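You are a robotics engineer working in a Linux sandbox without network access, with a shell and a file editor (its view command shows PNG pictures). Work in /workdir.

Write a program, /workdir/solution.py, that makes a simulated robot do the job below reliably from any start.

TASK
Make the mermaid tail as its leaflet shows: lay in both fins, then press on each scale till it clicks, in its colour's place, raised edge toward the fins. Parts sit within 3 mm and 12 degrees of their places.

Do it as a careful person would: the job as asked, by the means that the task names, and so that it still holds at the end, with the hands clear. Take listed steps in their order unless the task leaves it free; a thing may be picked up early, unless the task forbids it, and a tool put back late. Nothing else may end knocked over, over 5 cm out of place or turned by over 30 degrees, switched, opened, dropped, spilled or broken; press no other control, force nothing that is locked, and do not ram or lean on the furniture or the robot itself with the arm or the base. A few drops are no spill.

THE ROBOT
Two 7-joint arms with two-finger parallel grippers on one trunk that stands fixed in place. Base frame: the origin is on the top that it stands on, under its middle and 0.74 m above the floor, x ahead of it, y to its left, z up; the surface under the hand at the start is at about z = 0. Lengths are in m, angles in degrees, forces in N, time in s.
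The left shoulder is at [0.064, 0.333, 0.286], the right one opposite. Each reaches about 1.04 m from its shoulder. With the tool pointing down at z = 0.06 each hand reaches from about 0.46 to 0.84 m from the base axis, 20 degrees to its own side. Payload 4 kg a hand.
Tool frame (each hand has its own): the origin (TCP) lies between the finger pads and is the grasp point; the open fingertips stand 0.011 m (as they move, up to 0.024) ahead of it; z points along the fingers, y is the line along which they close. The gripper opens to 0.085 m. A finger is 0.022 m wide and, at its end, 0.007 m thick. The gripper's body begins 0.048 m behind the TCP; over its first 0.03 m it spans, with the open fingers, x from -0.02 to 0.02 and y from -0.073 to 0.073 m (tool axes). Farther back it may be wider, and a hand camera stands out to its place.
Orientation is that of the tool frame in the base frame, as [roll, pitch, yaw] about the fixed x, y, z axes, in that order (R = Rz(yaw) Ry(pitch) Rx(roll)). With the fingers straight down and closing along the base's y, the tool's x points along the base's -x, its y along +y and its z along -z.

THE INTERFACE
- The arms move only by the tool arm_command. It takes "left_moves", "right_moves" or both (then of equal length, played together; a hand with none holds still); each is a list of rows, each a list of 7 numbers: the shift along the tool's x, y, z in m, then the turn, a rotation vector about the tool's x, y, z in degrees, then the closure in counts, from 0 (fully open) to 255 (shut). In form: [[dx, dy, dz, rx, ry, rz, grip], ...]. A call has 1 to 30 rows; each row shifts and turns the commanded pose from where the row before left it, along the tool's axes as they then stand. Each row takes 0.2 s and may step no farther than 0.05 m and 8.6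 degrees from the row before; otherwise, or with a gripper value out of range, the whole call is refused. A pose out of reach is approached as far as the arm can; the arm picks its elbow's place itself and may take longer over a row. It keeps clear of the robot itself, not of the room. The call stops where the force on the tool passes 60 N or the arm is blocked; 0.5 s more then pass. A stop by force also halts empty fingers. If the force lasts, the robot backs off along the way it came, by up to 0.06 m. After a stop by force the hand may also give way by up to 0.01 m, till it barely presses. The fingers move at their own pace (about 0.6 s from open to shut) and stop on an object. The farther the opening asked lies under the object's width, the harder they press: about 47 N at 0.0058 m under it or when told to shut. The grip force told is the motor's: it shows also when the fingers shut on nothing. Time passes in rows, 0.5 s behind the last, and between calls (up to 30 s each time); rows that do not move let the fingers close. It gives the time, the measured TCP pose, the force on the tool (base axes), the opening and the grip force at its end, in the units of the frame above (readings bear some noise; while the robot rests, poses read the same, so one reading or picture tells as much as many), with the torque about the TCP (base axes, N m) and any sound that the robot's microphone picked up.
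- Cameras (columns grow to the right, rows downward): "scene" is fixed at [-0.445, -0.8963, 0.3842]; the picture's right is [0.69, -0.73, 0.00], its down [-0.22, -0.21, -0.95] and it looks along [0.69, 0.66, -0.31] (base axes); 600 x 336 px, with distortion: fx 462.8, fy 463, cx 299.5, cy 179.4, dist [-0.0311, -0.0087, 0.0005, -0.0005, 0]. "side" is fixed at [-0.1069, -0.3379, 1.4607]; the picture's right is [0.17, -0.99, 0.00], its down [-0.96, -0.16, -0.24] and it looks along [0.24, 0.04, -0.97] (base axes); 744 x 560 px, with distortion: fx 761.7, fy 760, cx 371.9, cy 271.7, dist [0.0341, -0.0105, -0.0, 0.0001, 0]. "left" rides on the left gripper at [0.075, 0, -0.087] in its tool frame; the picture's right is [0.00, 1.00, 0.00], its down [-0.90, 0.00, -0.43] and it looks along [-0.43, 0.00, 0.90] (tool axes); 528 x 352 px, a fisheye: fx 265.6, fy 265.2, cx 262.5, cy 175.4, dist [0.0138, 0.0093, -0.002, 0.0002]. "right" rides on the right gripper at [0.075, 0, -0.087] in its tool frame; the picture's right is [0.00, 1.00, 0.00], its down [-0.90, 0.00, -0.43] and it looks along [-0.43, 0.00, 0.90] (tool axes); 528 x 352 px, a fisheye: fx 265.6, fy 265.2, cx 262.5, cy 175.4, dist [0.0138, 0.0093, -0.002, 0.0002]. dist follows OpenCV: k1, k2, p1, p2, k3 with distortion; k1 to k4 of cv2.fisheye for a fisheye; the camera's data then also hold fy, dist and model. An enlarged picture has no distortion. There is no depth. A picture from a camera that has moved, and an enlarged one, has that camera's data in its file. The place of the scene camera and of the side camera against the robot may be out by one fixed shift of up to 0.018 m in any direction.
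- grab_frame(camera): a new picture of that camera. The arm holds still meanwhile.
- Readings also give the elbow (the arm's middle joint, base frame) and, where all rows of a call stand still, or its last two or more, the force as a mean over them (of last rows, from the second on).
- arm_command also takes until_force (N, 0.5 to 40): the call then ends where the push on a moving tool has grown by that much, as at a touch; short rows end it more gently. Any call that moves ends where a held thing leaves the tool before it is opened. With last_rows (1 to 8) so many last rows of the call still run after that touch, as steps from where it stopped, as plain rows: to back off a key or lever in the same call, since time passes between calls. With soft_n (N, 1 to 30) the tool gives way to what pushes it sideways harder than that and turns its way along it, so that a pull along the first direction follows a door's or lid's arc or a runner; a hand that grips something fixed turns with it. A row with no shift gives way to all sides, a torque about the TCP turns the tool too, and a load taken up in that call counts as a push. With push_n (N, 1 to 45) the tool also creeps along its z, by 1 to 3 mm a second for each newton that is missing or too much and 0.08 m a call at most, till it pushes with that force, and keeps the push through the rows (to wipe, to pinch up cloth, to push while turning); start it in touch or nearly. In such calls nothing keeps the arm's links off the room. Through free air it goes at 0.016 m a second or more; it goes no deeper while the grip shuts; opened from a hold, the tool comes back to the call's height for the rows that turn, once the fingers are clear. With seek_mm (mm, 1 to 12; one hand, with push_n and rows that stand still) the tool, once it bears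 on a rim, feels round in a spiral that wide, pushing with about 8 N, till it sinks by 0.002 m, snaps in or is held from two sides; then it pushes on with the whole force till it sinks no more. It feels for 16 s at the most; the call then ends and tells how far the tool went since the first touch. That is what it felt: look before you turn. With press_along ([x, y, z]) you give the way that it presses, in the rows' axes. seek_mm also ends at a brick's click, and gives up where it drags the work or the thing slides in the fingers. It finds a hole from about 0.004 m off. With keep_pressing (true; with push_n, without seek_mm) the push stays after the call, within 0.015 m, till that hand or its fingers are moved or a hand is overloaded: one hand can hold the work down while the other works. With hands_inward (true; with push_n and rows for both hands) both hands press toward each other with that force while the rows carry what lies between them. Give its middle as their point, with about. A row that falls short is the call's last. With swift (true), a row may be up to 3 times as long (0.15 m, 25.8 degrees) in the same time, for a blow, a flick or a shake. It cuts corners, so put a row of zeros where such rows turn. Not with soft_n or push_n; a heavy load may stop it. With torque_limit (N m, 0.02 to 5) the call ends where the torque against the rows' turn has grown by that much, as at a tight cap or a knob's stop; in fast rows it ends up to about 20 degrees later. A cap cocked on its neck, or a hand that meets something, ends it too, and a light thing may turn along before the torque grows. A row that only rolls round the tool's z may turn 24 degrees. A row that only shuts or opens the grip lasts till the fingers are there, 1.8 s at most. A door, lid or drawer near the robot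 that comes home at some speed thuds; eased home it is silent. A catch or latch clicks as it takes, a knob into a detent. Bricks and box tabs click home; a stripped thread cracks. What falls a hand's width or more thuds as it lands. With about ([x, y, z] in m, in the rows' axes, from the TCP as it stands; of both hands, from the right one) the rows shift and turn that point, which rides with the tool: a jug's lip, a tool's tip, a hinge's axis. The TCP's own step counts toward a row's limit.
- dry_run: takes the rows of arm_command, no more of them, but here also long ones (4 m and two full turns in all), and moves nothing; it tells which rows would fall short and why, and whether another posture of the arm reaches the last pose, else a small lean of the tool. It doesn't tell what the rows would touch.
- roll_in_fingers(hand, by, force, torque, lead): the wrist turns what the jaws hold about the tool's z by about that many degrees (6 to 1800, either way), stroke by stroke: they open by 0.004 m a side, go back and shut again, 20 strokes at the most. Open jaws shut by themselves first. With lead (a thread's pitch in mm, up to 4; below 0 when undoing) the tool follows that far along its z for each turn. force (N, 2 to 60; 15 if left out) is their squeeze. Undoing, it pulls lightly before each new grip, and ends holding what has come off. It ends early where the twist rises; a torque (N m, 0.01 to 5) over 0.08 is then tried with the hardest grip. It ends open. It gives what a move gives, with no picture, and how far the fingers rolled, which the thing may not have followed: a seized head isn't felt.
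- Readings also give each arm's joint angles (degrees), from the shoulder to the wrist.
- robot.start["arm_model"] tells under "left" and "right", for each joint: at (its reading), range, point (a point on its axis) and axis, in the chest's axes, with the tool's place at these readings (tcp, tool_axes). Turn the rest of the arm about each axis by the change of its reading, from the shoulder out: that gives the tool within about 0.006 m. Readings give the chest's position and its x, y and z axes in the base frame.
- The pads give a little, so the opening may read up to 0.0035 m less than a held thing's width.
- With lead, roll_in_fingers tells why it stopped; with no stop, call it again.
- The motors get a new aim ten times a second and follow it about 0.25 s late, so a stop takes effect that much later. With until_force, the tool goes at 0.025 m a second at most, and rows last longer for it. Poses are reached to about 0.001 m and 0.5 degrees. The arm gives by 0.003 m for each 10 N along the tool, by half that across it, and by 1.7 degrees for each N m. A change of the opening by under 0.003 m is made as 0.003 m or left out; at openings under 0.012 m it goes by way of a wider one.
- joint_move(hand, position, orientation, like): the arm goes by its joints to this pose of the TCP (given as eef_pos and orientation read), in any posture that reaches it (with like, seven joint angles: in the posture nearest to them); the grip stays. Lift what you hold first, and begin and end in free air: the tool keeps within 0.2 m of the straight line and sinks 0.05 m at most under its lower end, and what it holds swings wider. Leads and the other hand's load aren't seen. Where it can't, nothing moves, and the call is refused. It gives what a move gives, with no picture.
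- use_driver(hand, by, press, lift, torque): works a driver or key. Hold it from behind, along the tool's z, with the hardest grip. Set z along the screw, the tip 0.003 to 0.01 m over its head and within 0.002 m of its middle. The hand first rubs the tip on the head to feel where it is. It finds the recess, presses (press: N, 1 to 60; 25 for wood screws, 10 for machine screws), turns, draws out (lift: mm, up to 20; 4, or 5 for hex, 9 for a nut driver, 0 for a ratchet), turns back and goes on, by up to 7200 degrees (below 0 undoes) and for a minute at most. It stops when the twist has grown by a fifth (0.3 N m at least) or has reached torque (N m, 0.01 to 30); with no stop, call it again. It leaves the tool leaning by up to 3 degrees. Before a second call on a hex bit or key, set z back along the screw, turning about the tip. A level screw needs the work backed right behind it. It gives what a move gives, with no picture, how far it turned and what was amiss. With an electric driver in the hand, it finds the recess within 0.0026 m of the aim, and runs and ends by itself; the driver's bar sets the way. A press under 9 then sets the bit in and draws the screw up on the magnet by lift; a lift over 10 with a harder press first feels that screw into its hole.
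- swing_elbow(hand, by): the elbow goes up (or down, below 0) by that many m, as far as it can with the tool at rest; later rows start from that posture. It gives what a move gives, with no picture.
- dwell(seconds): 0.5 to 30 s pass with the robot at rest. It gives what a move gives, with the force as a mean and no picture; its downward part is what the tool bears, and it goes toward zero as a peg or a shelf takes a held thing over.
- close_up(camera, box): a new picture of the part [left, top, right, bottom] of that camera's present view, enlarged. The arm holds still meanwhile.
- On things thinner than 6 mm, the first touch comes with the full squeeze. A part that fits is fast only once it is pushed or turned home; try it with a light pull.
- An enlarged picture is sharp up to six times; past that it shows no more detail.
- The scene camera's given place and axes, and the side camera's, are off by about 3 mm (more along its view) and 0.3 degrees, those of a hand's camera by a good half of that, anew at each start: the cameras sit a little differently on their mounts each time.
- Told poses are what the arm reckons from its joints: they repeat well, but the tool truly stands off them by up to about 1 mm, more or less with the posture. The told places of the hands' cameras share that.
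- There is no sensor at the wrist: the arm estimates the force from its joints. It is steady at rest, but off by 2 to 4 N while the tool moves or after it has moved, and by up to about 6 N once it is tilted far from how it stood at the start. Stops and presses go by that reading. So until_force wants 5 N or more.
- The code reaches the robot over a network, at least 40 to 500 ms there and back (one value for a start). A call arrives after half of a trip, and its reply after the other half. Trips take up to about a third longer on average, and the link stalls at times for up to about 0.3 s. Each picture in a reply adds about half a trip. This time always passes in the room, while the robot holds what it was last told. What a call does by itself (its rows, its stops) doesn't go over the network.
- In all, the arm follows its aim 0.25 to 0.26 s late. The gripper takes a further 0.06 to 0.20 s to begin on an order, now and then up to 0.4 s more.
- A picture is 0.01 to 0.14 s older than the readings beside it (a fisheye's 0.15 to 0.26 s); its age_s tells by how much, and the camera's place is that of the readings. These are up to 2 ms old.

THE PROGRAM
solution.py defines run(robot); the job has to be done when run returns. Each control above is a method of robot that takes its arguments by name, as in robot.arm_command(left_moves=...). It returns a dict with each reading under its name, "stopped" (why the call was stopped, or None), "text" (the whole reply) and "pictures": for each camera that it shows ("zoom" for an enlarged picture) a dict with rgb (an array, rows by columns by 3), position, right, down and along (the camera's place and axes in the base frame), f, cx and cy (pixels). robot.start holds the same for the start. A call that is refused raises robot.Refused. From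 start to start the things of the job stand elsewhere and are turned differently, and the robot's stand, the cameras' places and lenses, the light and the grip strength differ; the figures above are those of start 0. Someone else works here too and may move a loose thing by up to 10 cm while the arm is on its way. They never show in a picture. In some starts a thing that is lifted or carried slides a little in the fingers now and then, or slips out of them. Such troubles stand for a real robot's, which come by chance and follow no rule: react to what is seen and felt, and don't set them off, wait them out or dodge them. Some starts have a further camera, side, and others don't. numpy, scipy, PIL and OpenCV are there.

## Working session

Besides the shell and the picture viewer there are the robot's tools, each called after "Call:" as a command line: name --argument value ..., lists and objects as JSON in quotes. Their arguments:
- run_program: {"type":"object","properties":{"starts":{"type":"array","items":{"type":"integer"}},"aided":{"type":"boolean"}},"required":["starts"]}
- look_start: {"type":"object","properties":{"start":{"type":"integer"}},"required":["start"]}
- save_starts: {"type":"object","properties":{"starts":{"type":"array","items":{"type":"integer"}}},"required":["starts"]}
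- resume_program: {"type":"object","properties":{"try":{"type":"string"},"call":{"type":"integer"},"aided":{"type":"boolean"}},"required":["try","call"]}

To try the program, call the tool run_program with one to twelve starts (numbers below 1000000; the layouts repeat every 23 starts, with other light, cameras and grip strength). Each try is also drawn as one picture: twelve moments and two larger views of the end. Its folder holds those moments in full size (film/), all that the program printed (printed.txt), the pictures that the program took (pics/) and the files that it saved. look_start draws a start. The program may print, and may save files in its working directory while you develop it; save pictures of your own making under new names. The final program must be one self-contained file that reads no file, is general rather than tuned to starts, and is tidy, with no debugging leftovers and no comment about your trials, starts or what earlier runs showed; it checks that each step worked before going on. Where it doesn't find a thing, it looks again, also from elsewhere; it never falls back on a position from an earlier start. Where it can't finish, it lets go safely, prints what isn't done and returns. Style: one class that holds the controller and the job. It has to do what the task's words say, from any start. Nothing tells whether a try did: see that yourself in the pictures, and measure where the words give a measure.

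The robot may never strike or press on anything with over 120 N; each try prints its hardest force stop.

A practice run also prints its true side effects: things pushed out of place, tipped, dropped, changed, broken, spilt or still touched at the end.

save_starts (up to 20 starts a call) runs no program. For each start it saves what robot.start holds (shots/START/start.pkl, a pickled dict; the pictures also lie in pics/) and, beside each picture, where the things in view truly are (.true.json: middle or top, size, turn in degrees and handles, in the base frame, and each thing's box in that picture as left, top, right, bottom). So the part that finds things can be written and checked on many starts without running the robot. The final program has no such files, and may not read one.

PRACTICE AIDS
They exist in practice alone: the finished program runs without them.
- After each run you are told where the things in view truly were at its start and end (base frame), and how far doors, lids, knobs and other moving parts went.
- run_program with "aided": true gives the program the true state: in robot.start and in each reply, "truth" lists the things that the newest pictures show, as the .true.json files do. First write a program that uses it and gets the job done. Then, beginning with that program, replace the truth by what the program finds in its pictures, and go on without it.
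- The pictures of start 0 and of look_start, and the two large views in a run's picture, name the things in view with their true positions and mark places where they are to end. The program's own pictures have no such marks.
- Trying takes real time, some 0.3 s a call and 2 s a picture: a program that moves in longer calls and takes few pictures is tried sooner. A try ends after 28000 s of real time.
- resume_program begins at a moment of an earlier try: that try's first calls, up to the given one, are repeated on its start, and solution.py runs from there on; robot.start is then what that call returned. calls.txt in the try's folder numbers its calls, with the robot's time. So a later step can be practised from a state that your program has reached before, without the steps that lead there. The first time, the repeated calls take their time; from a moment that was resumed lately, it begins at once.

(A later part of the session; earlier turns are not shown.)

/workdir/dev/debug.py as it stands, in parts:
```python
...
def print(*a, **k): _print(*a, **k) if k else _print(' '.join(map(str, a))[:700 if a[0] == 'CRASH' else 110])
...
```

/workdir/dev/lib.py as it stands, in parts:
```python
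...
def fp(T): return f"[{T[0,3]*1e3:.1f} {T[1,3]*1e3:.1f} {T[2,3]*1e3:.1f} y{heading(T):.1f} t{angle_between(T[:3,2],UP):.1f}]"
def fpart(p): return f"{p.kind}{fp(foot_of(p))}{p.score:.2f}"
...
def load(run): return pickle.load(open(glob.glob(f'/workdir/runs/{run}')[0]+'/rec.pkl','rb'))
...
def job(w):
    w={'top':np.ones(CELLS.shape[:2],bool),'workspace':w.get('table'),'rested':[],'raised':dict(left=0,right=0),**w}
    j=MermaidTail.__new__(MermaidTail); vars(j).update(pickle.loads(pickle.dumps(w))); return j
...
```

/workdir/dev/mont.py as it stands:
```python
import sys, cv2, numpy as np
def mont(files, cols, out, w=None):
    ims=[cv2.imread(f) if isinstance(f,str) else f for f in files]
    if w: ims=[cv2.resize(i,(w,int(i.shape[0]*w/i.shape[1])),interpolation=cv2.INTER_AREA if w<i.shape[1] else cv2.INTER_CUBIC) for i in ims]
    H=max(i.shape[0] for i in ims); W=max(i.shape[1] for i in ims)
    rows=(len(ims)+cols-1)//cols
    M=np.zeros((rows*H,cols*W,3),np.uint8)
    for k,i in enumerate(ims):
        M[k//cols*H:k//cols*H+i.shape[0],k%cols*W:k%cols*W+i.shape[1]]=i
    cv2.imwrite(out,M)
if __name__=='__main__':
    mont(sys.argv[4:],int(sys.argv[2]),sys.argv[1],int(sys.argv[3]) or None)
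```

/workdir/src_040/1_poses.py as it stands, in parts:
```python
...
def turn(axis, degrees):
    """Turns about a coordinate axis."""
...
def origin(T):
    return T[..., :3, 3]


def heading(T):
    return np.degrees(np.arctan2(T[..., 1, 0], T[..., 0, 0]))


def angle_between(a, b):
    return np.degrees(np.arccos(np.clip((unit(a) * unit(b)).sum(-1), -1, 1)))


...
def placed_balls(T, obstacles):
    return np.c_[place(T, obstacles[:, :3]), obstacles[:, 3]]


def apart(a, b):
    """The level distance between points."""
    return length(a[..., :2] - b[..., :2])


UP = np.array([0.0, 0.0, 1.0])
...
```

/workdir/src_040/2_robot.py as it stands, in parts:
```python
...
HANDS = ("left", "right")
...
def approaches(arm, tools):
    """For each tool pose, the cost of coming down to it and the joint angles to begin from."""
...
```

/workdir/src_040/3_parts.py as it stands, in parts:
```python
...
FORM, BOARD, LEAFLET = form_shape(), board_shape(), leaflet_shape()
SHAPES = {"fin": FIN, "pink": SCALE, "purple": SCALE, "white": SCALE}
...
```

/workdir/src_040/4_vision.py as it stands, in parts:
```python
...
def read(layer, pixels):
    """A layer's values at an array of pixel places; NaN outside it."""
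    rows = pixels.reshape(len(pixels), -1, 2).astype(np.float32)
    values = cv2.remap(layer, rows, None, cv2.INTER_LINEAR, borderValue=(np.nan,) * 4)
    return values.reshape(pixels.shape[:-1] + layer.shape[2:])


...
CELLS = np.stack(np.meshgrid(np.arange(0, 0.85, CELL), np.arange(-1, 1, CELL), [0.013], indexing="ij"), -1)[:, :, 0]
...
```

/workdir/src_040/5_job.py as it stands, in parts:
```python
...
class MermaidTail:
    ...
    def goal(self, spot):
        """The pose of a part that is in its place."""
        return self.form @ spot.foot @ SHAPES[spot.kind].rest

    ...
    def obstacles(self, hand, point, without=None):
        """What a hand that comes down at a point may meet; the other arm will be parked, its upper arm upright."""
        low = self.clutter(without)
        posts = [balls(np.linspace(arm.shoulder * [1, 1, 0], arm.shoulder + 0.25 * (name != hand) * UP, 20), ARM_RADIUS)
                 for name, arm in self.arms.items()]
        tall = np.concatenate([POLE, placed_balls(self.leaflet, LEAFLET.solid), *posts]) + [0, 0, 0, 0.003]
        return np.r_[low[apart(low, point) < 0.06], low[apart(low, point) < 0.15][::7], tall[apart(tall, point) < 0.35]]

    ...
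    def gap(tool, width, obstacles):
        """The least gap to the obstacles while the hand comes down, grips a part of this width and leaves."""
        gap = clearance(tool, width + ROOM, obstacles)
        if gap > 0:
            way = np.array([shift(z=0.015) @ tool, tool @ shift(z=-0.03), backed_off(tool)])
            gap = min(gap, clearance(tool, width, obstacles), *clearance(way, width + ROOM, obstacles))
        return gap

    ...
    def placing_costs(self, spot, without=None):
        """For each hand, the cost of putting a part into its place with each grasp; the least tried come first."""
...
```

```bash
cd /workdir; cat > dev/d2.py <<'E'
exec(open('/workdir/dev/lib.py').read())
d=load(sys.argv[1]); k=int(sys.argv[2])
c,name,w=d['worlds'][k]; j=job(w); spot=[s for s in FORM.places if s.name==name][0]
j.laid=[[s for s in FORM.places if s.name==l.name][0] for l in j.laid]
print(name,fp(j.goal(spot)),[fpart(p) for p in j.loose],[fp(b) for b in j.boards])
pl=j.placing_costs(spot); g=SHAPES[spot.kind].grasps; tools=j.goal(spot)@g.tools
for hand in HANDS:
    ob=j.obstacles(hand,origin(j.goal(spot))); ap=approaches(j.arms[hand],tools)[0]
    for i in np.flatnonzero(g.direct):
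        print(hand,i,f"closing {heading(g.tools[i]@turn('z',90)):.0f} lean {angle_between(g.tools[i][:3,2],-UP):.0f} gcost {g.cost[i]:.0f} approach {ap[i]:.0f} gap {j.gap(tools[i],g.width[i],ob)*1e3:.1f} total {pl[hand][i]:.0f}")
print([(h,fp(t)) for h,t in j.mishaps])
E
python3 dev/d2.py 040_start2084 27; cat src/2_robot.py | sed -n 40,123p; sed -n 1,146p src/3_parts.py
```

```text
pink scale 3 of row 6 [283.7 232.7 25.1 y-91.0 t14.0] ['pink[281.0 -400.1 0.0 y-30.5 t0.0]0.99'] ['[304.6 -224.9 0.0 y90.1 t0.0]', '[324.5 422.7 0.0 y2.1 t0.0]']
left 0 closing 0 lean 0 gcost 132 approach inf gap -0.2 total inf
left 1 closing 0 lean 0 gcost 72 approach inf gap -0.2 total inf
left 2 closing 0 lean 0 gcost 0 approach inf gap -0.2 total inf
left 3 closing 0 lean 8 gcost 108 approach 20 gap -0.2 total inf
left 4 closing 0 lean 8 gcost 48 approach 20 gap -0.2 total inf
left 5 closing 0 lean 8 gcost 12 approach 20 gap -0.2 total inf
left 6 closing 0 lean 8 gcost 108 approach inf gap -0.1 total inf
left 7 closing 0 lean 8 gcost 48 approach inf gap -0.2 total inf
left 8 closing 0 lean 8 gcost 12 approach inf gap -0.2 total inf
left 9 closing 0 lean 16 gcost 105 approach 4 gap -0.2 total inf
left 10 closing 0 lean 16 gcost 45 approach 4 gap -0.2 total inf
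left 11 closing 0 lean 16 gcost 24 approach 4 gap -0.2 total inf
left 12 closing 0 lean 16 gcost 105 approach inf gap 0.5 total inf
left 13 closing 0 lean 16 gcost 45 approach inf gap 0.0 total inf
left 14 closing 0 lean 16 gcost 24 approach inf gap -0.2 total inf
left 15 closing 0 lean 26 gcost 125 approach 9 gap -0.2 total inf
left 16 closing 0 lean 26 gcost 52 approach 9 gap -0.2 total inf
left 17 closing 0 lean 26 gcost 39 approach 9 gap -0.2 total inf
left 18 closing 0 lean 26 gcost 125 approach inf gap -7.3 total inf
left 19 closing 0 lean 26 gcost 52 approach inf gap -7.9 total inf
left 20 closing 0 lean 26 gcost 39 approach inf gap -8.6 total inf
left 21 closing 0 lean 36 gcost 124 approach 18 gap -0.2 total inf
left 22 closing 0 lean 36 gcost 54 approach 18 gap -0.2 total inf
left 23 closing 0 lean 36 gcost 54 approach 18 gap -0.2 total inf
left 24 closing 0 lean 36 gcost 124 approach inf gap -51.6 total inf
left 25 closing 0 lean 36 gcost 54 approach inf gap -52.1 total inf
left 26 closing 0 lean 36 gcost 54 approach inf gap -52.3 total inf
left 39 closing 180 lean 0 gcost 132 approach inf gap -0.2 total inf
left 40 closing 180 lean 0 gcost 72 approach inf gap -0.2 total inf
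left 41 closing 180 lean 0 gcost 0 approach inf gap -0.2 total inf
left 42 closing 180 lean 8 gcost 108 approach inf gap -0.1 total inf
left 43 closing 180 lean 8 gcost 48 approach inf gap -0.2 total inf
left 44 closing 180 lean 8 gcost 12 approach inf gap -0.2 total inf
left 45 closing 180 lean 8 gcost 108 approach 20 gap -0.2 total inf
left 46 closing 180 lean 8 gcost 48 approach 20 gap -0.2 total inf
left 47 closing 180 lean 8 gcost 12 approach 20 gap -0.2 total inf
left 48 closing 180 lean 16 gcost 105 approach inf gap 0.5 total inf
left 49 closing 180 lean 16 gcost 45 approach inf gap 0.0 total inf
left 50 closing 180 lean 16 gcost 24 approach inf gap -0.2 total inf
left 51 closing 180 lean 16 gcost 105 approach 9 gap -0.2 total inf
left 52 closing 180 lean 16 gcost 45 approach 9 gap -0.2 total inf
left 53 closing 180 lean 16 gcost 24 approach 9 gap -0.2 total inf
left 54 closing 180 lean 26 gcost 125 approach inf gap -7.3 total inf
left 55 closing 180 lean 26 gcost 52 approach inf gap -7.9 total inf
left 56 closing 180 lean 26 gcost 39 approach inf gap -8.6 total inf
left 57 closing 180 lean 26 gcost 125 approach 15 gap -0.2 total inf
left 58 closing 180 lean 26 gcost 52 approach 15 gap -0.2 total inf
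left 59 closing 180 lean 26 gcost 39 approach 15 gap -0.2 total inf
left 60 closing 180 lean 36 gcost 124 approach inf gap -51.6 total inf
left 61 closing 180 lean 36 gcost 54 approach inf gap -52.1 total inf
left 62 closing 180 lean 36 gcost 54 approach inf gap -52.3 total inf
left 63 closing 180 lean 36 gcost 124 approach 25 gap -0.2 total inf
left 64 closing 180 lean 36 gcost 54 approach 25 gap -0.2 total inf
left 65 closing 180 lean 36 gcost 54 approach 25 gap -0.2 total inf
right 0 closing 0 lean 0 gcost 132 approach 0 gap -0.2 total inf
right 1 closing 0 lean 0 gcost 72 approach 0 gap -0.2 total inf
right 2 closing 0 lean 0 gcost 0 approach 0 gap -0.2 total inf
right 3 closing 0 lean 8 gcost 108 approach 15 gap -0.2 total inf
right 4 closing 0 lean 8 gcost 48 approach 15 gap -0.2 total inf
right 5 closing 0 lean 8 gcost 12 approach 15 gap -0.2 total inf
right 6 closing 0 lean 8 gcost 108 approach 0 gap -0.1 total inf
right 7 closing 0 lean 8 gcost 48 approach 0 gap -0.2 total inf
right 8 closing 0 lean 8 gcost 12 approach 0 gap -0.2 total inf
right 9 closing 0 lean 16 gcost 105 approach inf gap -0.2 total inf
right 10 closing 0 lean 16 gcost 45 approach inf gap -0.2 total inf
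right 11 closing 0 lean 16 gcost 24 approach inf gap -0.2 total inf
right 12 closing 0 lean 16 gcost 105 approach 1 gap 0.5 total inf
right 13 closing 0 lean 16 gcost 45 approach 1 gap 0.0 total inf
right 14 closing 0 lean 16 gcost 24 approach 1 gap -0.2 total inf
right 15 closing 0 lean 26 gcost 125 approach inf gap -0.2 total inf
right 16 closing 0 lean 26 gcost 52 approach inf gap -0.2 total inf
right 17 closing 0 lean 26 gcost 39 approach inf gap -0.2 total inf
right 18 closing 0 lean 26 gcost 125 approach 9 gap -7.7 total inf
right 19 closing 0 lean 26 gcost 52 approach 9 gap -8.1 total inf
right 20 closing 0 lean 26 gcost 39 approach 9 gap -8.5 total inf
right 21 closing 0 lean 36 gcost 124 approach inf gap -0.2 total inf
right 22 closing 0 lean 36 gcost 54 approach inf gap -0.2 total inf
right 23 closing 0 lean 36 gcost 54 approach inf gap -0.2 total inf
right 24 closing 0 lean 36 gcost 124 approach 23 gap -46.1 total inf
right 25 closing 0 lean 36 gcost 54 approach 23 gap -45.1 total inf
right 26 closing 0 lean 36 gcost 54 approach 23 gap -45.2 total inf
right 39 closing 180 lean 0 gcost 132 approach 0 gap -0.2 total inf
right 40 closing 180 lean 0 gcost 72 approach 0 gap -0.2 total inf
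right 41 closing 180 lean 0 gcost 0 approach 0 gap -0.2 total inf
right 42 closing 180 lean 8 gcost 108 approach 0 gap -0.1 total inf
right 43 closing 180 lean 8 gcost 48 approach 0 gap -0.2 total inf
right 44 closing 180 lean 8 gcost 12 approach 0 gap -0.2 total inf
right 45 closing 180 lean 8 gcost 108 approach 15 gap -0.2 total inf
right 46 closing 180 lean 8 gcost 48 approach 15 gap -0.2 total inf
right 47 closing 180 lean 8 gcost 12 approach 15 gap -0.2 total inf
right 48 closing 180 lean 16 gcost 105 approach 1 gap 0.5 total inf
right 49 closing 180 lean 16 gcost 45 approach 1 gap 0.0 total inf
right 50 closing 180 lean 16 gcost 24 approach 1 gap -0.2 total inf
right 51 closing 180 lean 16 gcost 105 approach inf gap -0.2 total inf
right 52 closing 180 lean 16 gcost 45 approach inf gap -0.2 total inf
right 53 closing 180 lean 16 gcost 24 approach inf gap -0.2 total inf
right 54 closing 180 lean 26 gcost 125 approach 9 gap -7.7 total inf
right 55 closing 180 lean 26 gcost 52 approach 9 gap -8.1 total inf
right 56 closing 180 lean 26 gcost 39 approach 9 gap -8.5 total inf
right 57 closing 180 lean 26 gcost 125 approach inf gap -0.2 total inf
right 58 closing 180 lean 26 gcost 52 approach inf gap -0.2 total inf
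right 59 closing 180 lean 26 gcost 39 approach inf gap -0.2 total inf
right 60 closing 180 lean 36 gcost 124 approach 23 gap -46.1 total inf
right 61 closing 180 lean 36 gcost 54 approach 23 gap -45.1 total inf
right 62 closing 180 lean 36 gcost 54 approach 23 gap -45.2 total inf
right 63 closing 180 lean 36 gcost 124 approach inf gap -0.2 total inf
right 64 closing 180 lean 36 gcost 54 approach inf gap -0.2 total inf
right 65 closing 180 lean 36 gcost 54 approach inf gap -0.2 total inf
[('left', '[478.7 267.5 25.4 y-82.6 t180.0]'), ('left', '[503.1 381.8 28.6 y-98.5 t163.9]'), ('left', '[214.1 204.3 45.5 y-7.8 t150.7]')]
    """Elbow-up joint angles for each tool pose and each swivel of the upper arm; NaN where there are none."""
    to = (origin(tools) - tools[..., :3, 2] * arm.hand - arm.shoulder)[..., None, :]
    a3 = np.radians(SWIVELS) + 0 * to[..., 0]
    c3, s3 = np.cos(a3), np.sin(a3)
    rest = arm.offset ** 2 + arm.jog ** 2 + arm.upper ** 2 + arm.fore ** 2 + 2 * arm.offset * arm.jog * c3
    by_cos, by_sin = 2 * arm.upper * arm.fore, 2 * arm.offset * arm.fore * s3
    with np.errstate(invalid="ignore"):
        a4 = np.arctan2(by_sin, by_cos) + np.arccos(((to ** 2).sum(-1) - rest) / np.hypot(by_cos, by_sin))
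        ux = c3 * arm.fore * np.sin(a4) - s3 * arm.jog
        uy = s3 * arm.fore * np.sin(a4) + c3 * arm.jog + arm.offset
        uz = arm.upper + arm.fore * np.cos(a4)
        a2 = np.arccos(to[..., 2] / np.hypot(ux, uz)) - np.arctan2(ux, uz)
    a1 = np.arctan2(to[..., 1], to[..., 0]) - np.arctan2(uy, np.cos(a2) * ux + np.sin(a2) * uz)
    a1, a2, a3, a4 = np.degrees([a1, a2, a3, a4])
    forearm = turn("z", a1) @ turn("y", a2) @ turn("z", a3) @ turn("y", a4)
    M = np.swapaxes(forearm[..., :3, :3], -1, -2) @ tools[..., None, :3, :3]
    a5, a6, a7 = np.degrees([np.arctan2(M[..., 1, 2], M[..., 0, 2]), np.arccos(np.clip(M[..., 2, 2], -1, 1)),
                             np.arctan2(-M[..., 2, 1], M[..., 2, 0])])
    return (np.stack([a1, a2, a3, a4, a5, a6, a7], -1) * arm.signs + 180) % 360 - 180


def strain(arm, joints):
    """How awkward postures are: near a stop, a stretched elbow, a straight wrist or the pole; infinite beyond."""
    outward = joints[..., 0] * arm.signs[0] * np.sign(arm.shoulder[1])
    room = np.minimum(joints - arm.range[:, 0], arm.range[:, 1] - joints).min(-1)
    room = np.min([room, np.abs(joints[..., 3]) - 15, np.abs(joints[..., 5]) - 8, 125 - outward, 103 + outward], 0)
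    return np.where(room > 2.5, 3 * np.maximum(15 - room, 0) + 0.4 * np.abs(joints[..., 2]), np.inf)


def backed_off(tools):
    """The tool poses drawn back along the fingers up to the height for travel."""
    rise = np.maximum(TRAVEL_HEIGHT - tools[..., 2, 3], 0.04)
    return tools @ shift(z=-rise / np.maximum(-tools[..., 2, 2], 0.3))


def approaches(arm, tools):
    """For each tool pose, the cost of coming down to it and the joint angles to begin from."""
    low, high = postures(arm, tools), postures(arm, backed_off(tools))
    slant = angle_between(tools[:, :3, 2], -UP)[:, None]
    cost = (strain(arm, low) + strain(arm, high)) / 2 + np.maximum(slant - 20, 0)
    cost = np.where((np.abs(low - high).max(-1) < 60) & (slant < MOST_SLANT), cost, np.inf)
    return cost.min(1), high[np.arange(len(tools)), cost.argmin(1)]


def arm_balls(arm, joints):
    """Balls that cover an arm from its foot to its gripper's body."""
    elbow, wrist, tool = forward(arm, joints)
    knots = [arm.shoulder * [1, 1, 0], arm.shoulder, elbow, wrist, place(tool, -0.12 * UP)[0]]
    return balls(np.concatenate([np.linspace(a, b, 12) for a, b in zip(knots, knots[1:])]), ARM_RADIUS)


def fingertip(width):
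    """How far the fingertips stand ahead of the TCP at this opening."""
    return np.sqrt(0.0571 ** 2 - (width / 2 - 0.0055) ** 2) - 0.0328


def hand_boxes(width):
    """Lower and upper corners of boxes that cover the half of a hand toward its +y, in the tool frame."""
    tip, gap = fingertip(width), width / 2
    return np.array([[[-0.011, gap, tip - 0.04], [0.011, gap + 0.0068, tip]],
                     [[-0.011, gap, tip - 0.04], [0.011, gap + 0.0135, tip - 0.0065]],
                     [[-0.02, gap, -0.09], [0.02, gap + 0.032, tip - 0.036]],
                     [[-0.02, -0.01, -0.09], [0.02, 0.05, -0.048]],
                     [[-0.055, -0.01, -0.17], [0.1, 0.05, -0.08]],
                     [[-0.047, -0.01, -0.3], [0.047, 0.047, -0.17]]])


def box_corners(boxes):
    return boxes[:, np.array(every([0, 1], [0, 1], [0, 1])).T, [0, 1, 2]]


def clearance(tools, width, obstacles):
    """The least gap between the hand at each tool pose and the table or the balls."""
    boxes = hand_boxes(width)
    corners = box_corners(boxes).reshape(-1, 3)
    gaps = place(tools, np.r_[corners, corners * [1, -1, 1]])[..., 2].min(-1) + GRAZE
    points = place(inv(tools), obstacles[:, :3]).astype(np.float32)
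    points[..., 1] = np.abs(points[..., 1])
    for low, high in boxes.astype(np.float32):
        outside = np.maximum(low - points, points - high)
        distance = length(np.maximum(outside, 0)) + np.minimum(outside.max(-1), 0) - obstacles[:, 3]
        gaps = np.minimum(gaps, distance.min(-1, initial=np.inf))
    return gaps

# ------------------------------------------------------------------------------------ The things

# The leaflet's rows of scales, from the fins on.
PATTERN = [["purple"],
           ["white", "white"],
           ["white", "pink", "white"],
           ["purple", "pink", "pink", "purple"],
           ["pink", "white", "pink"],
           ["purple", "pink", "pink", "purple"]]


def slab(outline, top, bottom, spacing, straight=0.0):
    """A flat shape: evenly spaced points on the top edge of an anticlockwise outline, their tangents, and its top.

    Sides shorter than `straight` only stand for rounded corners and get no points.
    """
    sides = np.roll(outline, -1, 0) - outline
    ends = np.cumsum(length(sides))
    along = np.arange(spacing / 2, ends[-1], spacing)
    i = np.searchsorted(ends, along)
    rim = outline[i] + sides[i] - unit(sides[i]) * (ends[i] - along)[:, None]
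    keep = length(sides[i]) > straight
    grid = np.c_[tuple(every(*map(np.arange, outline.min(0), outline.max(0), [spacing] * 2)))]
    inside = [cv2.pointPolygonTest(outline.astype(np.float32), tuple(point), True) > spacing / 3 for point in grid]
    return Record(outline=outline, top=top, bottom=bottom, rim=level(rim[keep], top), face=level(grid[inside], top),
                  tangents=level(unit(sides[i[keep]]), 0), edge=level(rim, top))


def hull_points(shape, T):
    return place(T, np.r_[level(shape.outline, shape.top), level(shape.outline, shape.bottom)])


def rectangle(x0, x1, y0, y1):
    return np.array([[x0, y0], [x1, y0], [x1, y1], [x0, y1]])


def grasp_set(grips, height, bites, sides):
    """Tool poses in a part's frame that pinch its rim, leaning by various angles about the closing line.

    A grip is the closing direction, the middle's x, the width, a cost, and whether it serves to put the part in.
    A bite is how far the fingertips reach past the rim's middle; from a shallow one the rim may slip.
    A leaning finger takes the rim with its lower corner. A side is 0 for the top and 180 for the underside.
    """
    leans = [0, -8, 8, -16, 16, -26, 26, -36, 36, -46, 46, -56, 56]
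    side, i, flip, lean, bite = every(sides, range(len(grips)), [0, 180], leans, bites)
    closing, x, width, cost, direct = np.array(grips, float)[i].T
    corner = np.minimum(np.abs(lean) * 0.0003, 0.0095 - bite)
    depth = bite + (0.011 - corner) * np.sin(np.radians(np.abs(lean))) / 2
    tools = (turn("x", side) @ shift(x, 0, height) @ turn("z", closing + flip - 90) @ DOWN @ turn("y", lean)
             @ shift(corner * np.sign(lean), 0, bite - fingertip(width)))
    return Record(tools=tools, width=width, direct=(direct > 0) & (np.abs(lean) < 40) & (side == 0),
                  cost=cost + 1.5 * np.abs(lean) + 60000 * np.maximum(max(bites) - depth, 0))


def tilt(degrees, toward):
    return turn("z", toward) @ turn("y", degrees) @ turn("z", -toward)


def scale_shape():
    """A scale's plate, with x toward its round, raised edge; the hub stands under it."""
    arc = np.radians(np.linspace(-115, 115, 60))
    disc = np.c_[0.003 + 0.022 * np.cos(arc), 0.022 * np.sin(arc)]
    shape = slab(np.r_[disc, [[-0.02495, 0.0069], [-0.02495, -0.0069]]], 0.0025, -0.0025, 0.0037)
    shape.rest, shape.overturned = shift(z=0.0111) @ turn("y", -14), shift(z=0.005) @ turn("x", 180)
    shape.seated, shape.perched = 0.0014, 0.0055  # how far above its place it rests around the peg, and on top of it
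    hub = place(inv(shape.rest), level(disc[::6] * 0.25, 0))
    shape.solid = balls(np.r_[shape.face + 0.001 * UP, shape.edge, shape.edge - 0.005 * UP, hub])
    sideways = [(closing, 0.003, 0.0435, 30 + abs(closing - 90), False) for closing in range(60, 121, 15)]
    shape.grasps = grasp_set([(0, 0, 0.05, 0, True)] + sideways, 0, [0.002, 0.003, 0.0042], [0, 180])
    # Ways to put it down, each with its cost. Let go on its rim, it falls over on to its hub.
    shape.stances = [(0, shape.rest), (60, shift(z=0.002) @ shape.rest)]
    for cost, degrees, lift in ((300, 30, 0), (400, 72, 0), (420, 76, 0), (440, 72, 0.006), (460, 76, 0.006)):
        shape.stances += [(cost, shift(z=lift - place(T, shape.solid[:, :3])[:, 2].min()) @ T)
                          for T in tilt(degrees, np.arange(0, 360, 90))]
    shape.stances.append((900, shape.overturned))
    return shape


def fin_shape():
    """A fin, with x toward its pointed end."""
    arc = np.radians(np.arange(0, 360, 3))
    shape = slab(np.c_[0.0497 * np.cos(arc), 0.023 * np.sin(arc) * (1 - 0.24 * np.cos(arc))], 0.009, 0, 0.0043)
    shape.rest = np.eye(4)
    shape.seated, shape.perched = 0.0002, 0.003  # how far above its place it rests within the ring, and on top of it
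    shape.solid = balls(np.r_[shape.face + 0.002 * UP, shape.edge])
    grips = [(90, -0.01, 0.047, 0, True), (90, -0.02, 0.046, 40, True), (90, 0.002, 0.046, 40, True)]
    shape.grasps = grasp_set(grips, 0.006, [0.002], [0])
    shape.stances = [(0, shape.rest), (60, shift(z=0.005))]
    return shape


def form_shape():
    """The form, with x toward the fins, and the places on it in the order in which they are filled."""
    half = np.array([[-162, 89], [-160, 95.5], [-153, 98.5], [-63, 100.2], [-50, 98], [-38, 92], [53, 34], [82, 79],
                     [89.5, 87], [101, 90.8], [149, 97.2], [157, 94.5], [157.8, 86], [128.8, 0]]) / 1000
    shape = slab(np.r_[half, half[-2::-1] * [1, -1]][::-1], 0.014, 0, 0.004, straight=0.02)
    shape.places = [Record(name=f"fin {n}", kind="fin", foot=shift(0.1051, 0.05 * side, shape.top) @ turn("z", 42 * side))
                    for n, side in ((1, 1), (2, -1))]
    for row, colours in enumerate(PATTERN):
        for n, colour in enumerate(colours):
            foot = shift(0.04 - 0.034 * row, (n - (len(colours) - 1) / 2) * 0.047, shape.top)
            shape.places.append(Record(name=f"{colour} scale {n + 1} of row {row + 1}", kind=colour, foot=foot))
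    rings = [place(spot.foot, level(FIN.edge * 1.06, 0.003)) for spot in shape.places[:2]]
    pegs = np.array([origin(spot.foot) + 0.003 * UP for spot in shape.places[2:]])
    shape.solid = np.r_[balls(np.concatenate([shape.face, shape.edge] + rings) - GRAZE * UP), balls(pegs, 0.003)]
    return shape


def board_shape():
    shape = slab(rectangle(-0.104, 0.104, -0.104, 0.104), 0.012, 0, 0.004)
    pins = np.c_[tuple(every([-0.075, 0, 0.075], [-0.075, 0, 0.075], [0.0145]))]
    shape.solid = np.r_[balls(np.r_[shape.face, shape.edge] - GRAZE * UP), balls(pins, 0.003)]
    return shape


def leaflet_shape():
    """The leaning leaflet, from the middle of its lower edge, with x toward its back and the wall behind it."""
    face = place(turn("y", -60), level(np.c_[tuple(every(np.linspace(0, 0.3, 26), np.linspace(-0.21, 0.21, 36)))], 0))
    wall = np.c_[tuple(every([0.25], np.arange(-1, 1, 0.05), np.arange(0, 0.6, 0.05)))]
    foot = np.c_[tuple(every(np.arange(0, 0.17, 0.015), [-0.21, 0.21], [0]))]
    return Record(solid=np.r_[balls(np.r_[face, foot], 0.006), balls(wall, 0.04)], hull=np.r_[face, foot])


SCALE, FIN = scale_shape(), fin_shape()
FORM, BOARD, LEAFLET = form_shape(), board_shape(), leaflet_shape()
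SHAPES = {"fin": FIN, "pink": SCALE, "purple": SCALE, "white": SCALE}
COLOURS = {"fin": "pink", "pink": "pink", "purple": "purple", "white": "pale"}


def foot_of(part):
    """The pose of a part's underside, which is level when it stands as it should."""
    return part.pose @ inv(SHAPES[part.kind].rest)


def solid_of(part):
    return placed_balls(part.pose, SHAPES[part.kind].solid)


def covers(upper, lower):
    """Whether the one part would be caught if the other were lifted straight up."""
    if apart(origin(upper.pose), origin(lower.pose)) > 0.1 or upper is lower:
        return False
    a, b = solid_of(upper)[:, None], solid_of(lower)[None]
    near = apart(a, b) < 0.0025
    return near.sum() > 2 and (a[..., 2] - b[..., 2])[near].mean() > 0
```

```bash
cd /workdir; cat > dev/d3.py <<'E'
exec(open('/workdir/dev/lib.py').read())
d=load(sys.argv[1]); k=int(sys.argv[2])
c,name,w=d['worlds'][k]; j=job(w); spot=[s for s in FORM.places if s.name==name][0]
j.laid=[[s for s in FORM.places if s.name==l.name][0] for l in j.laid]
g=SHAPES[spot.kind].grasps; tools=j.goal(spot)@g.tools
ob=j.obstacles('right',origin(j.goal(spot)))
gaps=np.array([j.gap(tools[2],g.width[2],o[None]) for o in ob]); print(ob[np.argsort(gaps)[:6]]*1e3, np.sort(gaps)[:6]*1e3)
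im=np.array([(60,60,60),(150,120,255),(200,0,150),(255,255,255),(0,0,255)],np.uint8)[j.stray]
for b in placed_balls(j.form,FORM.solid)[::3]:
    i=np.unravel_index(apart(CELLS,b).argmin(),CELLS.shape[:2]); 
    if not j.stray[i]: im[i]=(100,120,0)
im=cv2.resize(im[::-1,::-1],None,fx=3,fy=3,interpolation=cv2.INTER_NEAREST); cv2.imwrite('/workdir/dev/m.png',im)
E
python3 dev/d3.py 040_start2084 27; grep -E "purple\[38|purple\[39|missing [1-9]" runs/040_start2084/log.txt | cut -c1-200 | sed -n 15,50p
```

```text
[[292.   280.    20.     4.  ]
 [296.   280.    20.     4.  ]
 [274.74 205.94  26.93   0.  ]
 [278.38 202.29  27.83   0.  ]
 [278.38 202.29  27.83   0.  ]
 [292.14 205.64  26.93   0.  ]] [-0.23 -0.13  0.53  0.53  0.53  0.53]
  272  stock 14 [44, 45] [ 460. -224.   16.] 1.7s pink[460.7 -222.4 0.0 y160.4 t0.0]0.95 missing 3
  280  stock 15 [46, 47] [ 460. -332.   16.] 0.4s white[459.5 -331.9 0.0 y-107.4 t0.0]1.00 missing 2
  288  stock 16 [48, 49] [ 180. -276.   16.] 1.2s pink[132.9 -242.6 0.0 y-141.3 t0.0]0.98 purple[201.1 -366.5 0.0 y-84.5 t0.0]0.99 missing 2
  296  stock 17 [50, 51] [ 412. -212.   16.] 0.5s pink[460.3 -222.4 0.0 y159.4 t0.0]0.93 missing 2
  312  stock 18 [53, 52] [480.1 257.8   3. ] 2.1s fin[478.4 257.7 0.9 y-83.1 t7.6]0.78 missing 2
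  330  stock 19 [55, 54] [478.4 257.7   0.9] 4.3s fin[480.0 257.5 0.0 y-82.6 t0.0]0.76 missing 2
  351  stock 20 [56, 57] [478.4 257.7   0.9] 0.9s fin[482.4 257.5 0.0 y-83.4 t0.0]0.85 pink[471.4 248.8 16.6 y85.2 t68.3]0.99 missing 1
  361  stock 21 [59, 58] [447.8  37.   24.4] 0.8s purple[446.7 37.3 11.1 y110.8 t1.4]0.85 fin[440.2 52.5 0.0 y-68.3 t0.0]0.99 missing 1
  392  stock 22 [61, 62] [420.  -40.   11.1] 0.7s purple[418.9 -40.3 0.0 y-120.3 t0.0]0.97 white[432.1 -110.9 0.0 y-176.7 t0.0]0.97 fin[438.4 53.7 0.0 y-69.0 t0.0]0.97 missing 1
  405  stock 23 [64, 63] [438.4  53.7   0. ] 0.8s fin[439.7 53.7 0.0 y-68.4 t0.0]0.95 missing 1
  440  stock 24 [67, 68] [306.9  -2.7  14. ] 0.5s fin[306.0 -2.0 14.0 y-49.0 t0.0]0.93 missing 1
  459  stock 25 [70, 69] [461.2 247.5  20.8] 0.7s pink[471.3 249.0 15.1 y85.0 t67.8]0.98 fin[482.8 257.6 0.0 y-83.6 t0.0]0.91 missing 1
  498  stock 26 [72, 73] [460.   40.   11.1] 0.4s pink[460.6 40.7 0.0 y150.4 t0.0]0.98 missing 1
  509  stock 27 [75, 74] [482.8 257.6   0. ] 0.5s fin[483.0 258.0 0.0 y-83.8 t0.0]0.97 missing 1
  546  stock 28 [78, 79] [205.8  -2.3  14. ] 0.5s fin[206.3 -2.2 14.0 y-133.2 t0.0]0.98 missing 1
  553  stock 29 [80, 81] [305.7  -3.9  14. ] 1.0s fin[305.0 -2.6 14.0 y-49.1 t0.0]0.96 missing 1
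  560  stock 30 [82, 83] [205.7  -2.2  14. ] 0.6s fin[205.7 -2.2 14.0 y-133.2 t0.0]0.98 missing 1
  578  stock 31 [85, 84] [355.1 305.4  15.1] 0.5s purple[357.2 309.1 2.7 y-159.1 t17.2]0.95 missing 1
  590  stock 32 [87, 86] [418.9 -40.3  11.1] 0.5s purple[418.8 -41.6 0.0 y-120.6 t0.0]0.99 white[432.0 -113.2 0.0 y-177.2 t0.0]1.00 missing 1
  620  stock 33 [90, 91] [257.9  62.7  25.1] 0.4s purple[257.6 62.8 14.0 y-91.2 t0.0]0.97 missing 1
  647  stock 34 [93, 92] [ 459.5 -331.9   11.1] 0.3s white[459.2 -331.8 0.0 y-107.5 t0.0]1.00 missing 1
  677  stock 35 [96, 97] [234.9  97.6  25.1] 0.4s white[234.7 97.4 14.0 y-91.9 t0.0]0.99 missing 1
  699  stock 36 [99, 98] [ 432.  -113.2   11.1] 0.4s white[432.1 -112.9 0.0 y-176.8 t0.0]0.97 missing 1
  729  stock 37 [102, 103] [281.4  96.3  25.1] 0.4s white[281.6 96.6 14.0 y-90.0 t0.0]0.99 missing 1
  752  stock 38 [105, 104] [ 296.8 -385.6   11.1] 0.6s pink[278.3 -312.3 12.0 y-32.7 t0.0]0.99 white[296.7 -385.3 0.0 y172.5 t0.0]0.99 missing 1
  784  stock 39 [108, 109] [211.5 131.4  25.1] 0.4s white[211.6 132.0 14.0 y-90.7 t0.0]1.00 missing 1
  809  stock 40 [111, 110] [460.6  40.7  11.1] 0.4s pink[460.8 40.4 0.0 y150.4 t0.0]0.99 missing 1
  843  stock 41 [114, 115] [258.8 130.5  25.1] 1.3s pink[259.1 130.7 14.0 y-90.9 t0.0]0.91 missing 1
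  876  stock 42 [117, 116] [498.  382.7  11.1] 0.3s white[498.8 382.4 0.0 y173.4 t0.0]0.91 missing 1
  891  stock 43 [118, 119] [498.  382.7  11.1] 0.3s white[486.0 304.0 0.0 y174.6 t0.0]0.85 missing 1
  903  stock 44 [121, 120] [166.6 412.2  11.1] 0.3s white[166.2 411.8 0.0 y-6.1 t0.0]0.99 missing 1
  938  stock 45 [124, 125] [305.8 129.6  25.1] 0.6s white[306.1 130.8 14.0 y-91.2 t0.0]0.99 missing 1
  969  stock 46 [127, 126] [ 201.1 -366.5   11.1] 0.3s purple[201.3 -366.0 0.0 y-83.6 t0.0]0.98 missing 1
  999  stock 47 [129, 130] [ 480.  -340.    11.1] 0.3s purple[479.8 -339.0 0.0 y-59.7 t0.0]0.98 missing 1
 1015  stock 48 [132, 131] [ 479.8 -339.    11.1] 0.3s purple[479.8 -339.8 0.0 y-59.6 t0.0]0.99 missing 1
 1049  stock 49 [135, 136] [188.8 166.1  25.1] 0.3s purple[188.7 166.2 14.0 y-91.1 t0.0]0.99 missing 1
```

View /workdir/dev/m.png

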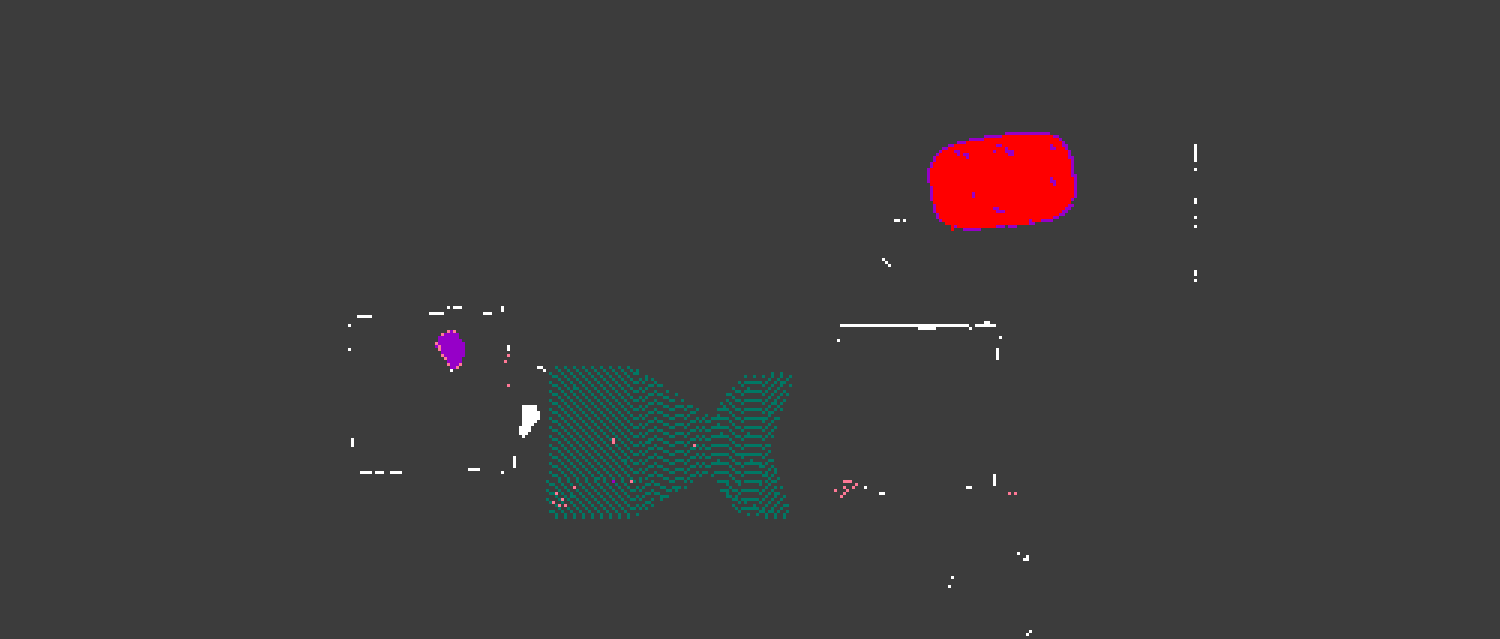

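```bash
cd /workdir; cat > dev/d4.py <<'E'
exec(open('/workdir/dev/lib.py').read())
d=load(sys.argv[1]); p=np.array([float(sys.argv[2]),float(sys.argv[3]),0]); prev=None
for k,s in enumerate(d['stock']):
    n=int((s['world']['stray'][apart(CELLS,p)<0.02]>0).sum())
    if n!=prev: print('before stock',k,n,'prev ids',d['stock'][k-1]['ids'],d['stock'][k-1]['centre'])
    prev=n
E
python3 dev/d4.py 040_start2084 0.29 0.29; python3 dev/d4.py 040_start2084 0.386 0.396; head -12 runs/040_start2084/log.txt | cut -c1-200; sed -n 12,22p runs/040_start2084/log.txt | cut -c1-200; cat dev/c4.py; sed -n 1,104p src/4_vision.py
```

```text
before stock 0 0 prev ids [325, 326] [0.44 0.04 0.01]
before stock 6 5 prev ids [26, 27] [0.35 0.3  0.02]
before stock 32 64 prev ids [85, 84] [0.36 0.31 0.02]
before stock 65 57 prev ids [187, 186] [0.35 0.31 0.01]
before stock 70 45 prev ids [201, 202] [0.24 0.23 0.03]
before stock 0 78 prev ids [325, 326] [0.44 0.04 0.01]
before stock 3 69 prev ids [20, 21] [0.38 0.4  0.02]
before stock 4 70 prev ids [22, 23] [0.5  0.38 0.02]
before stock 6 74 prev ids [26, 27] [0.35 0.3  0.02]
before stock 32 73 prev ids [85, 84] [0.36 0.31 0.02]
before stock 65 72 prev ids [187, 186] [0.35 0.31 0.01]
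   27  odd posture [ -5.2  -0.3  22.  107.8 -18.   82.4 121.1] [-27.    0.5   0.  107.  -18.2  82.5 121. ]
   48  fixtures [0, 1, 2, 3, 4, 5, 6, 7] [257.1 101.1 0.0 y-91.1 t0.0] leaflet [545.0 8.3 0.0 y3.0 t0.0] ['[304.6 -224.9 0.0 y90.1 t0.0]', '[324.5 422.7 0.0 y2.1 t0.0]']
   89  calibrated right raised -0.16 [258.4 102.5 0.0 y-91.2 t0.0] [ 1.8 -1.4  1.5] [-0.1 -0.2  0.1] views to 12
  126  calibrated left raised 1.14 [258.3 103.7 0.0 y-90.8 t0.0] [-1.6 -3.9  5. ] [-0.1  0.3 -0.4] views to 16
  136  stock 0 [16, 17] [420. 132.  16.] 1.9s pink[420.1 135.1 0.0 y-26.0 t0.0]0.99 missing 18
  148  stock 1 [18, 19] [472. 268.  16.] 2.8s fin[480.1 257.8 3.0 y-82.9 t2.9]0.84 missing 17
  157  stock 2 [20, 21] [384. 396.  16.] 0.9s missing 17
  164  stock 3 [22, 23] [496. 384.  16.] 0.3s white[498.0 382.7 0.0 y173.2 t0.0]0.93 missing 16
  175  stock 4 [24, 25] [460. 484.  16.] 1.0s pink[464.0 486.8 0.0 y-126.0 t0.0]0.94 missing 15
  183  stock 5 [26, 27] [352. 304.  16.] 0.7s purple[357.5 308.0 4.6 y-159.4 t18.7]0.78 missing 14
  191  stock 6 [28, 29] [164. 412.  16.] 0.3s white[166.6 412.2 0.0 y-6.3 t0.0]0.90 missing 13
  203  stock 7 [30, 31] [248. 580.  16.] 0.8s pink[246.9 585.0 0.0 y-29.5 t0.0]0.92 missing 12
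  203  stock 7 [30, 31] [248. 580.  16.] 0.8s pink[246.9 585.0 0.0 y-29.5 t0.0]0.92 missing 12
  215  stock 8 [32, 33] [436.  64.  16.] 1.7s pink[421.4 132.7 0.0 y-26.4 t0.0]0.96 purple[446.8 37.1 13.3 y111.6 t4.9]0.81 fin[440.2 52.3 1.3 y-67.7 t5.7]0.91 missing 10
  229  stock 9 [34, 35] [ 296. -388.   16.] 0.5s pink[278.5 -312.8 12.0 y-32.7 t0.0]0.99 white[296.8 -385.6 0.0 y172.8 t0.0]0.96 missing 8
  237  stock 10 [36, 37] [ 200. -368.   16.] 0.3s purple[201.0 -367.2 0.0 y-84.6 t0.0]0.98 missing 7
  247  stock 11 [38, 39] [ 132. -244.   16.] 0.5s pink[132.9 -242.3 0.0 y-141.3 t0.0]0.97 missing 6
  254  stock 12 [40, 41] [ 188. -136.   16.] 0.3s purple[188.2 -136.7 0.7 y62.8 t12.8]0.97 missing 5
  263  stock 13 [42, 43] [ 432. -112.   16.] 0.8s white[432.8 -113.4 0.0 y-176.7 t0.0]0.99 missing 4
  272  stock 14 [44, 45] [ 460. -224.   16.] 1.7s pink[460.7 -222.4 0.0 y160.4 t0.0]0.95 missing 3
  280  stock 15 [46, 47] [ 460. -332.   16.] 0.4s white[459.5 -331.9 0.0 y-107.4 t0.0]1.00 missing 2
  288  stock 16 [48, 49] [ 180. -276.   16.] 1.2s pink[132.9 -242.6 0.0 y-141.3 t0.0]0.98 purple[201.1 -366.5 0.0 y-84.5 t0.0]0.99 missing 2
  296  stock 17 [50, 51] [ 412. -212.   16.] 0.5s pink[460.3 -222.4 0.0 y159.4 t0.0]0.93 missing 2
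exec(open('/workdir/dev/lib.py').read())
d=load(sys.argv[1]); ims=[]; print(d['end']['grey'])
for i in map(int,sys.argv[2:]):
    v=view(d,i); items=[]
    if v.held: items=[(SHAPES[v.held.part.kind],v.tool@inv(v.held.grasp),'')]
    ims+=[draw(v,items),draw(v,items,labels(v))]
show(ims,4,400)
# ------------------------------------------------------------------------------------- Pictures

# Shades of each material against the table's grey: log red/green, log blue/green, log brightness.
SHADES = {
    "table": [(0, 0, -0.9), (0, 0, -0.6), (0, 0, -0.3), (0, 0, 0)],
    "white": [(0.04, -0.02, 0.36), (0.04, -0.02, 0.6)],
    "pink": [(0.34, 0.09, 0.25), (0.19, 0.05, 0.35), (0.45, 0.12, -0.1), (0.24, 0.07, -0.3)],
    "purple": [(0.33, 0.36, 0.03), (0.17, 0.19, 0.3), (0.45, 0.5, -0.35), (0.58, 0.68, -0.55), (0.2, 0.22, -0.4)],
    "teal": [(-0.13, -0.03, 0.3), (-0.16, -0.04, 0), (-0.3, -0.04, -0.3)],
    "wood": [(0.2, -0.36, 0.2), (0.16, -0.25, 0.3), (0.25, -0.45, -0.3)],
    "other": [(0.85, 0.9, -0.3), (1.2, 1.3, -0.6)],
}
MATERIALS = list(SHADES)
VIEW_ERROR = 0.0003


def tones(rgb):
    red, green, blue = np.moveaxis(np.log(rgb.astype(np.float32) + 6), -1, 0)
    return np.stack([red - green, blue - green, (red + green + blue) / 3], -1)


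def project(view, points):
    seen = place(inv(view.camera), points)
    return seen[..., :2] / np.maximum(seen[..., 2:], 1e-3) * view.f + view.centre


def read(layer, pixels):
    """A layer's values at an array of pixel places; NaN outside it."""
    rows = pixels.reshape(len(pixels), -1, 2).astype(np.float32)
    values = cv2.remap(layer, rows, None, cv2.INTER_LINEAR, borderValue=(np.nan,) * 4)
    return values.reshape(pixels.shape[:-1] + layer.shape[2:])


def paint(view, layer, points, value, margin):
    """Fills the convex hull of the points in a layer of the view, with a margin in pixels."""
    ahead = points[place(inv(view.camera), points)[:, 2] > 0.005]
    if len(ahead) > 2:
        hull = cv2.convexHull(np.clip(project(view, ahead), -2e4, 2e4).astype(np.int32))
        cv2.fillConvexPoly(layer, hull, value)
        cv2.polylines(layer, [hull], True, value, 2 * margin + 1)


def hide(view, points, margin=2):
    paint(view, view.hidden, points, 1, margin)


def classify(view, grey):
    """Gives the view its colour contrasts and, for each material, how likely each pixel shows it."""
    tone = tones(cv2.GaussianBlur(view.rgb, (0, 0), 0.8)) - grey.astype(np.float32)
    neutral = length(tone[..., :2]) < 0.1
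    light = np.where(neutral & (view.hidden == 0), tone[..., 2], 0)
    shrink = 15 * view.distance / (0.11 * view.f)
    light = np.clip(light * 100 + 128, 0, 255).astype(np.uint8)
    small = cv2.resize(light, None, fx=shrink, fy=shrink, interpolation=cv2.INTER_AREA)
    glare = (cv2.resize(cv2.medianBlur(small, 15), light.shape[::-1]).astype(np.float32) - 128) / 100
    tone[..., 2] -= glare * neutral
    weights = np.array([22, 22, 8], np.float32)
    far = np.array([np.min([(((tone - np.float32(shade)) * weights) ** 2).sum(-1) for shade in shades], 0)
                    for shades in SHADES.values()])
    odds = np.exp((far.min(0) - far) / 2)
    view.likely = dict(zip(MATERIALS, odds / odds.sum(0)))
    warmth = np.clip((tone[..., 0] - tone[..., 1] - 0.06) / 0.05, 0, 1)  # white in the shade is a warm grey
    view.likely["pale"] = view.likely["white"] + warmth * view.likely["table"]
    mix = np.array([[1, 1, 1], [5, -5, 0], [0, -5, 5]], np.float32) / 3
    view.contrast = cv2.GaussianBlur(view.rgb.astype(np.float32), (0, 0), 0.5) @ mix.T / np.float32(np.exp(grey[2]))


def layers(view, material):
    """The view's contrasts and how likely it shows the material or a highlight on it."""
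    stack = np.dstack([view.contrast, view.likely[material] + view.likely["white"] * (material in ("pink", "purple"))])
    stack[view.hidden > 0] = np.nan
    return stack


def find_edges(shape, poses, view, stack, reach):
    """Searches across each rim point's edge. Gives the directions searched, the offsets found and their strengths.

    Where the shape's side is in sight, its top and bottom edges are matched together.
    """
    eye = place(inv(poses), origin(view.camera)[None])
    facing, thickness = np.sign(eye[..., 2:]), (shape.top - shape.bottom) * UP
    rim = shape.rim - (facing < 0) * thickness
    across = facing * unit(np.cross(shape.tangents, eye - rim))
    side_seen = (np.cross(shape.tangents, UP) * (eye - rim)).sum(-1, keepdims=True) > 0
    steps = np.arange(-8, 9, dtype=np.float32) / 6
    strength, likely = 0, []
    for points in (rim, rim - facing * side_seen * thickness):
        middle, end = (project(view, place(poses, points + across * k)).astype(np.float32)[..., None, :] for k in (0, reach))
        profile = read(stack, middle + (end - middle) * steps[:, None])
        change = profile[..., 3:-1, :3] - profile[..., 1:-3, :3]
        change = np.sqrt(np.einsum("...k,...k", change, change))
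        strength = strength + change / (change + 0.2) / 2
        likely.append(profile[..., 3])
    inside, outside = (likely[0][..., :-4] + likely[0][..., 1:-3]) / 2, (likely[1][..., 4:] + likely[1][..., 3:-1]) / 2
    merit = strength * (0.3 + 0.7 * inside) * (1 - 0.6 * outside) * (1 - 0.25 * steps[2:-2] ** 2)
    seen = np.isfinite(merit[..., 4:9]).all(-1)
    merit = np.nan_to_num(merit)
    best = merit[..., 1:-1].argmax(-1)[..., None] + 1
    before, peak, after = (np.take_along_axis(merit, best + k, -1)[..., 0] for k in (-1, 0, 1))
    between = np.clip((after - before) / (2 * (2 * peak - before - after).clip(1e-6)), -1, 1)
    offsets = (best[..., 0] - 6 + between) * reach / 6
    return across, offsets, np.where(seen, peak, np.nan)
```

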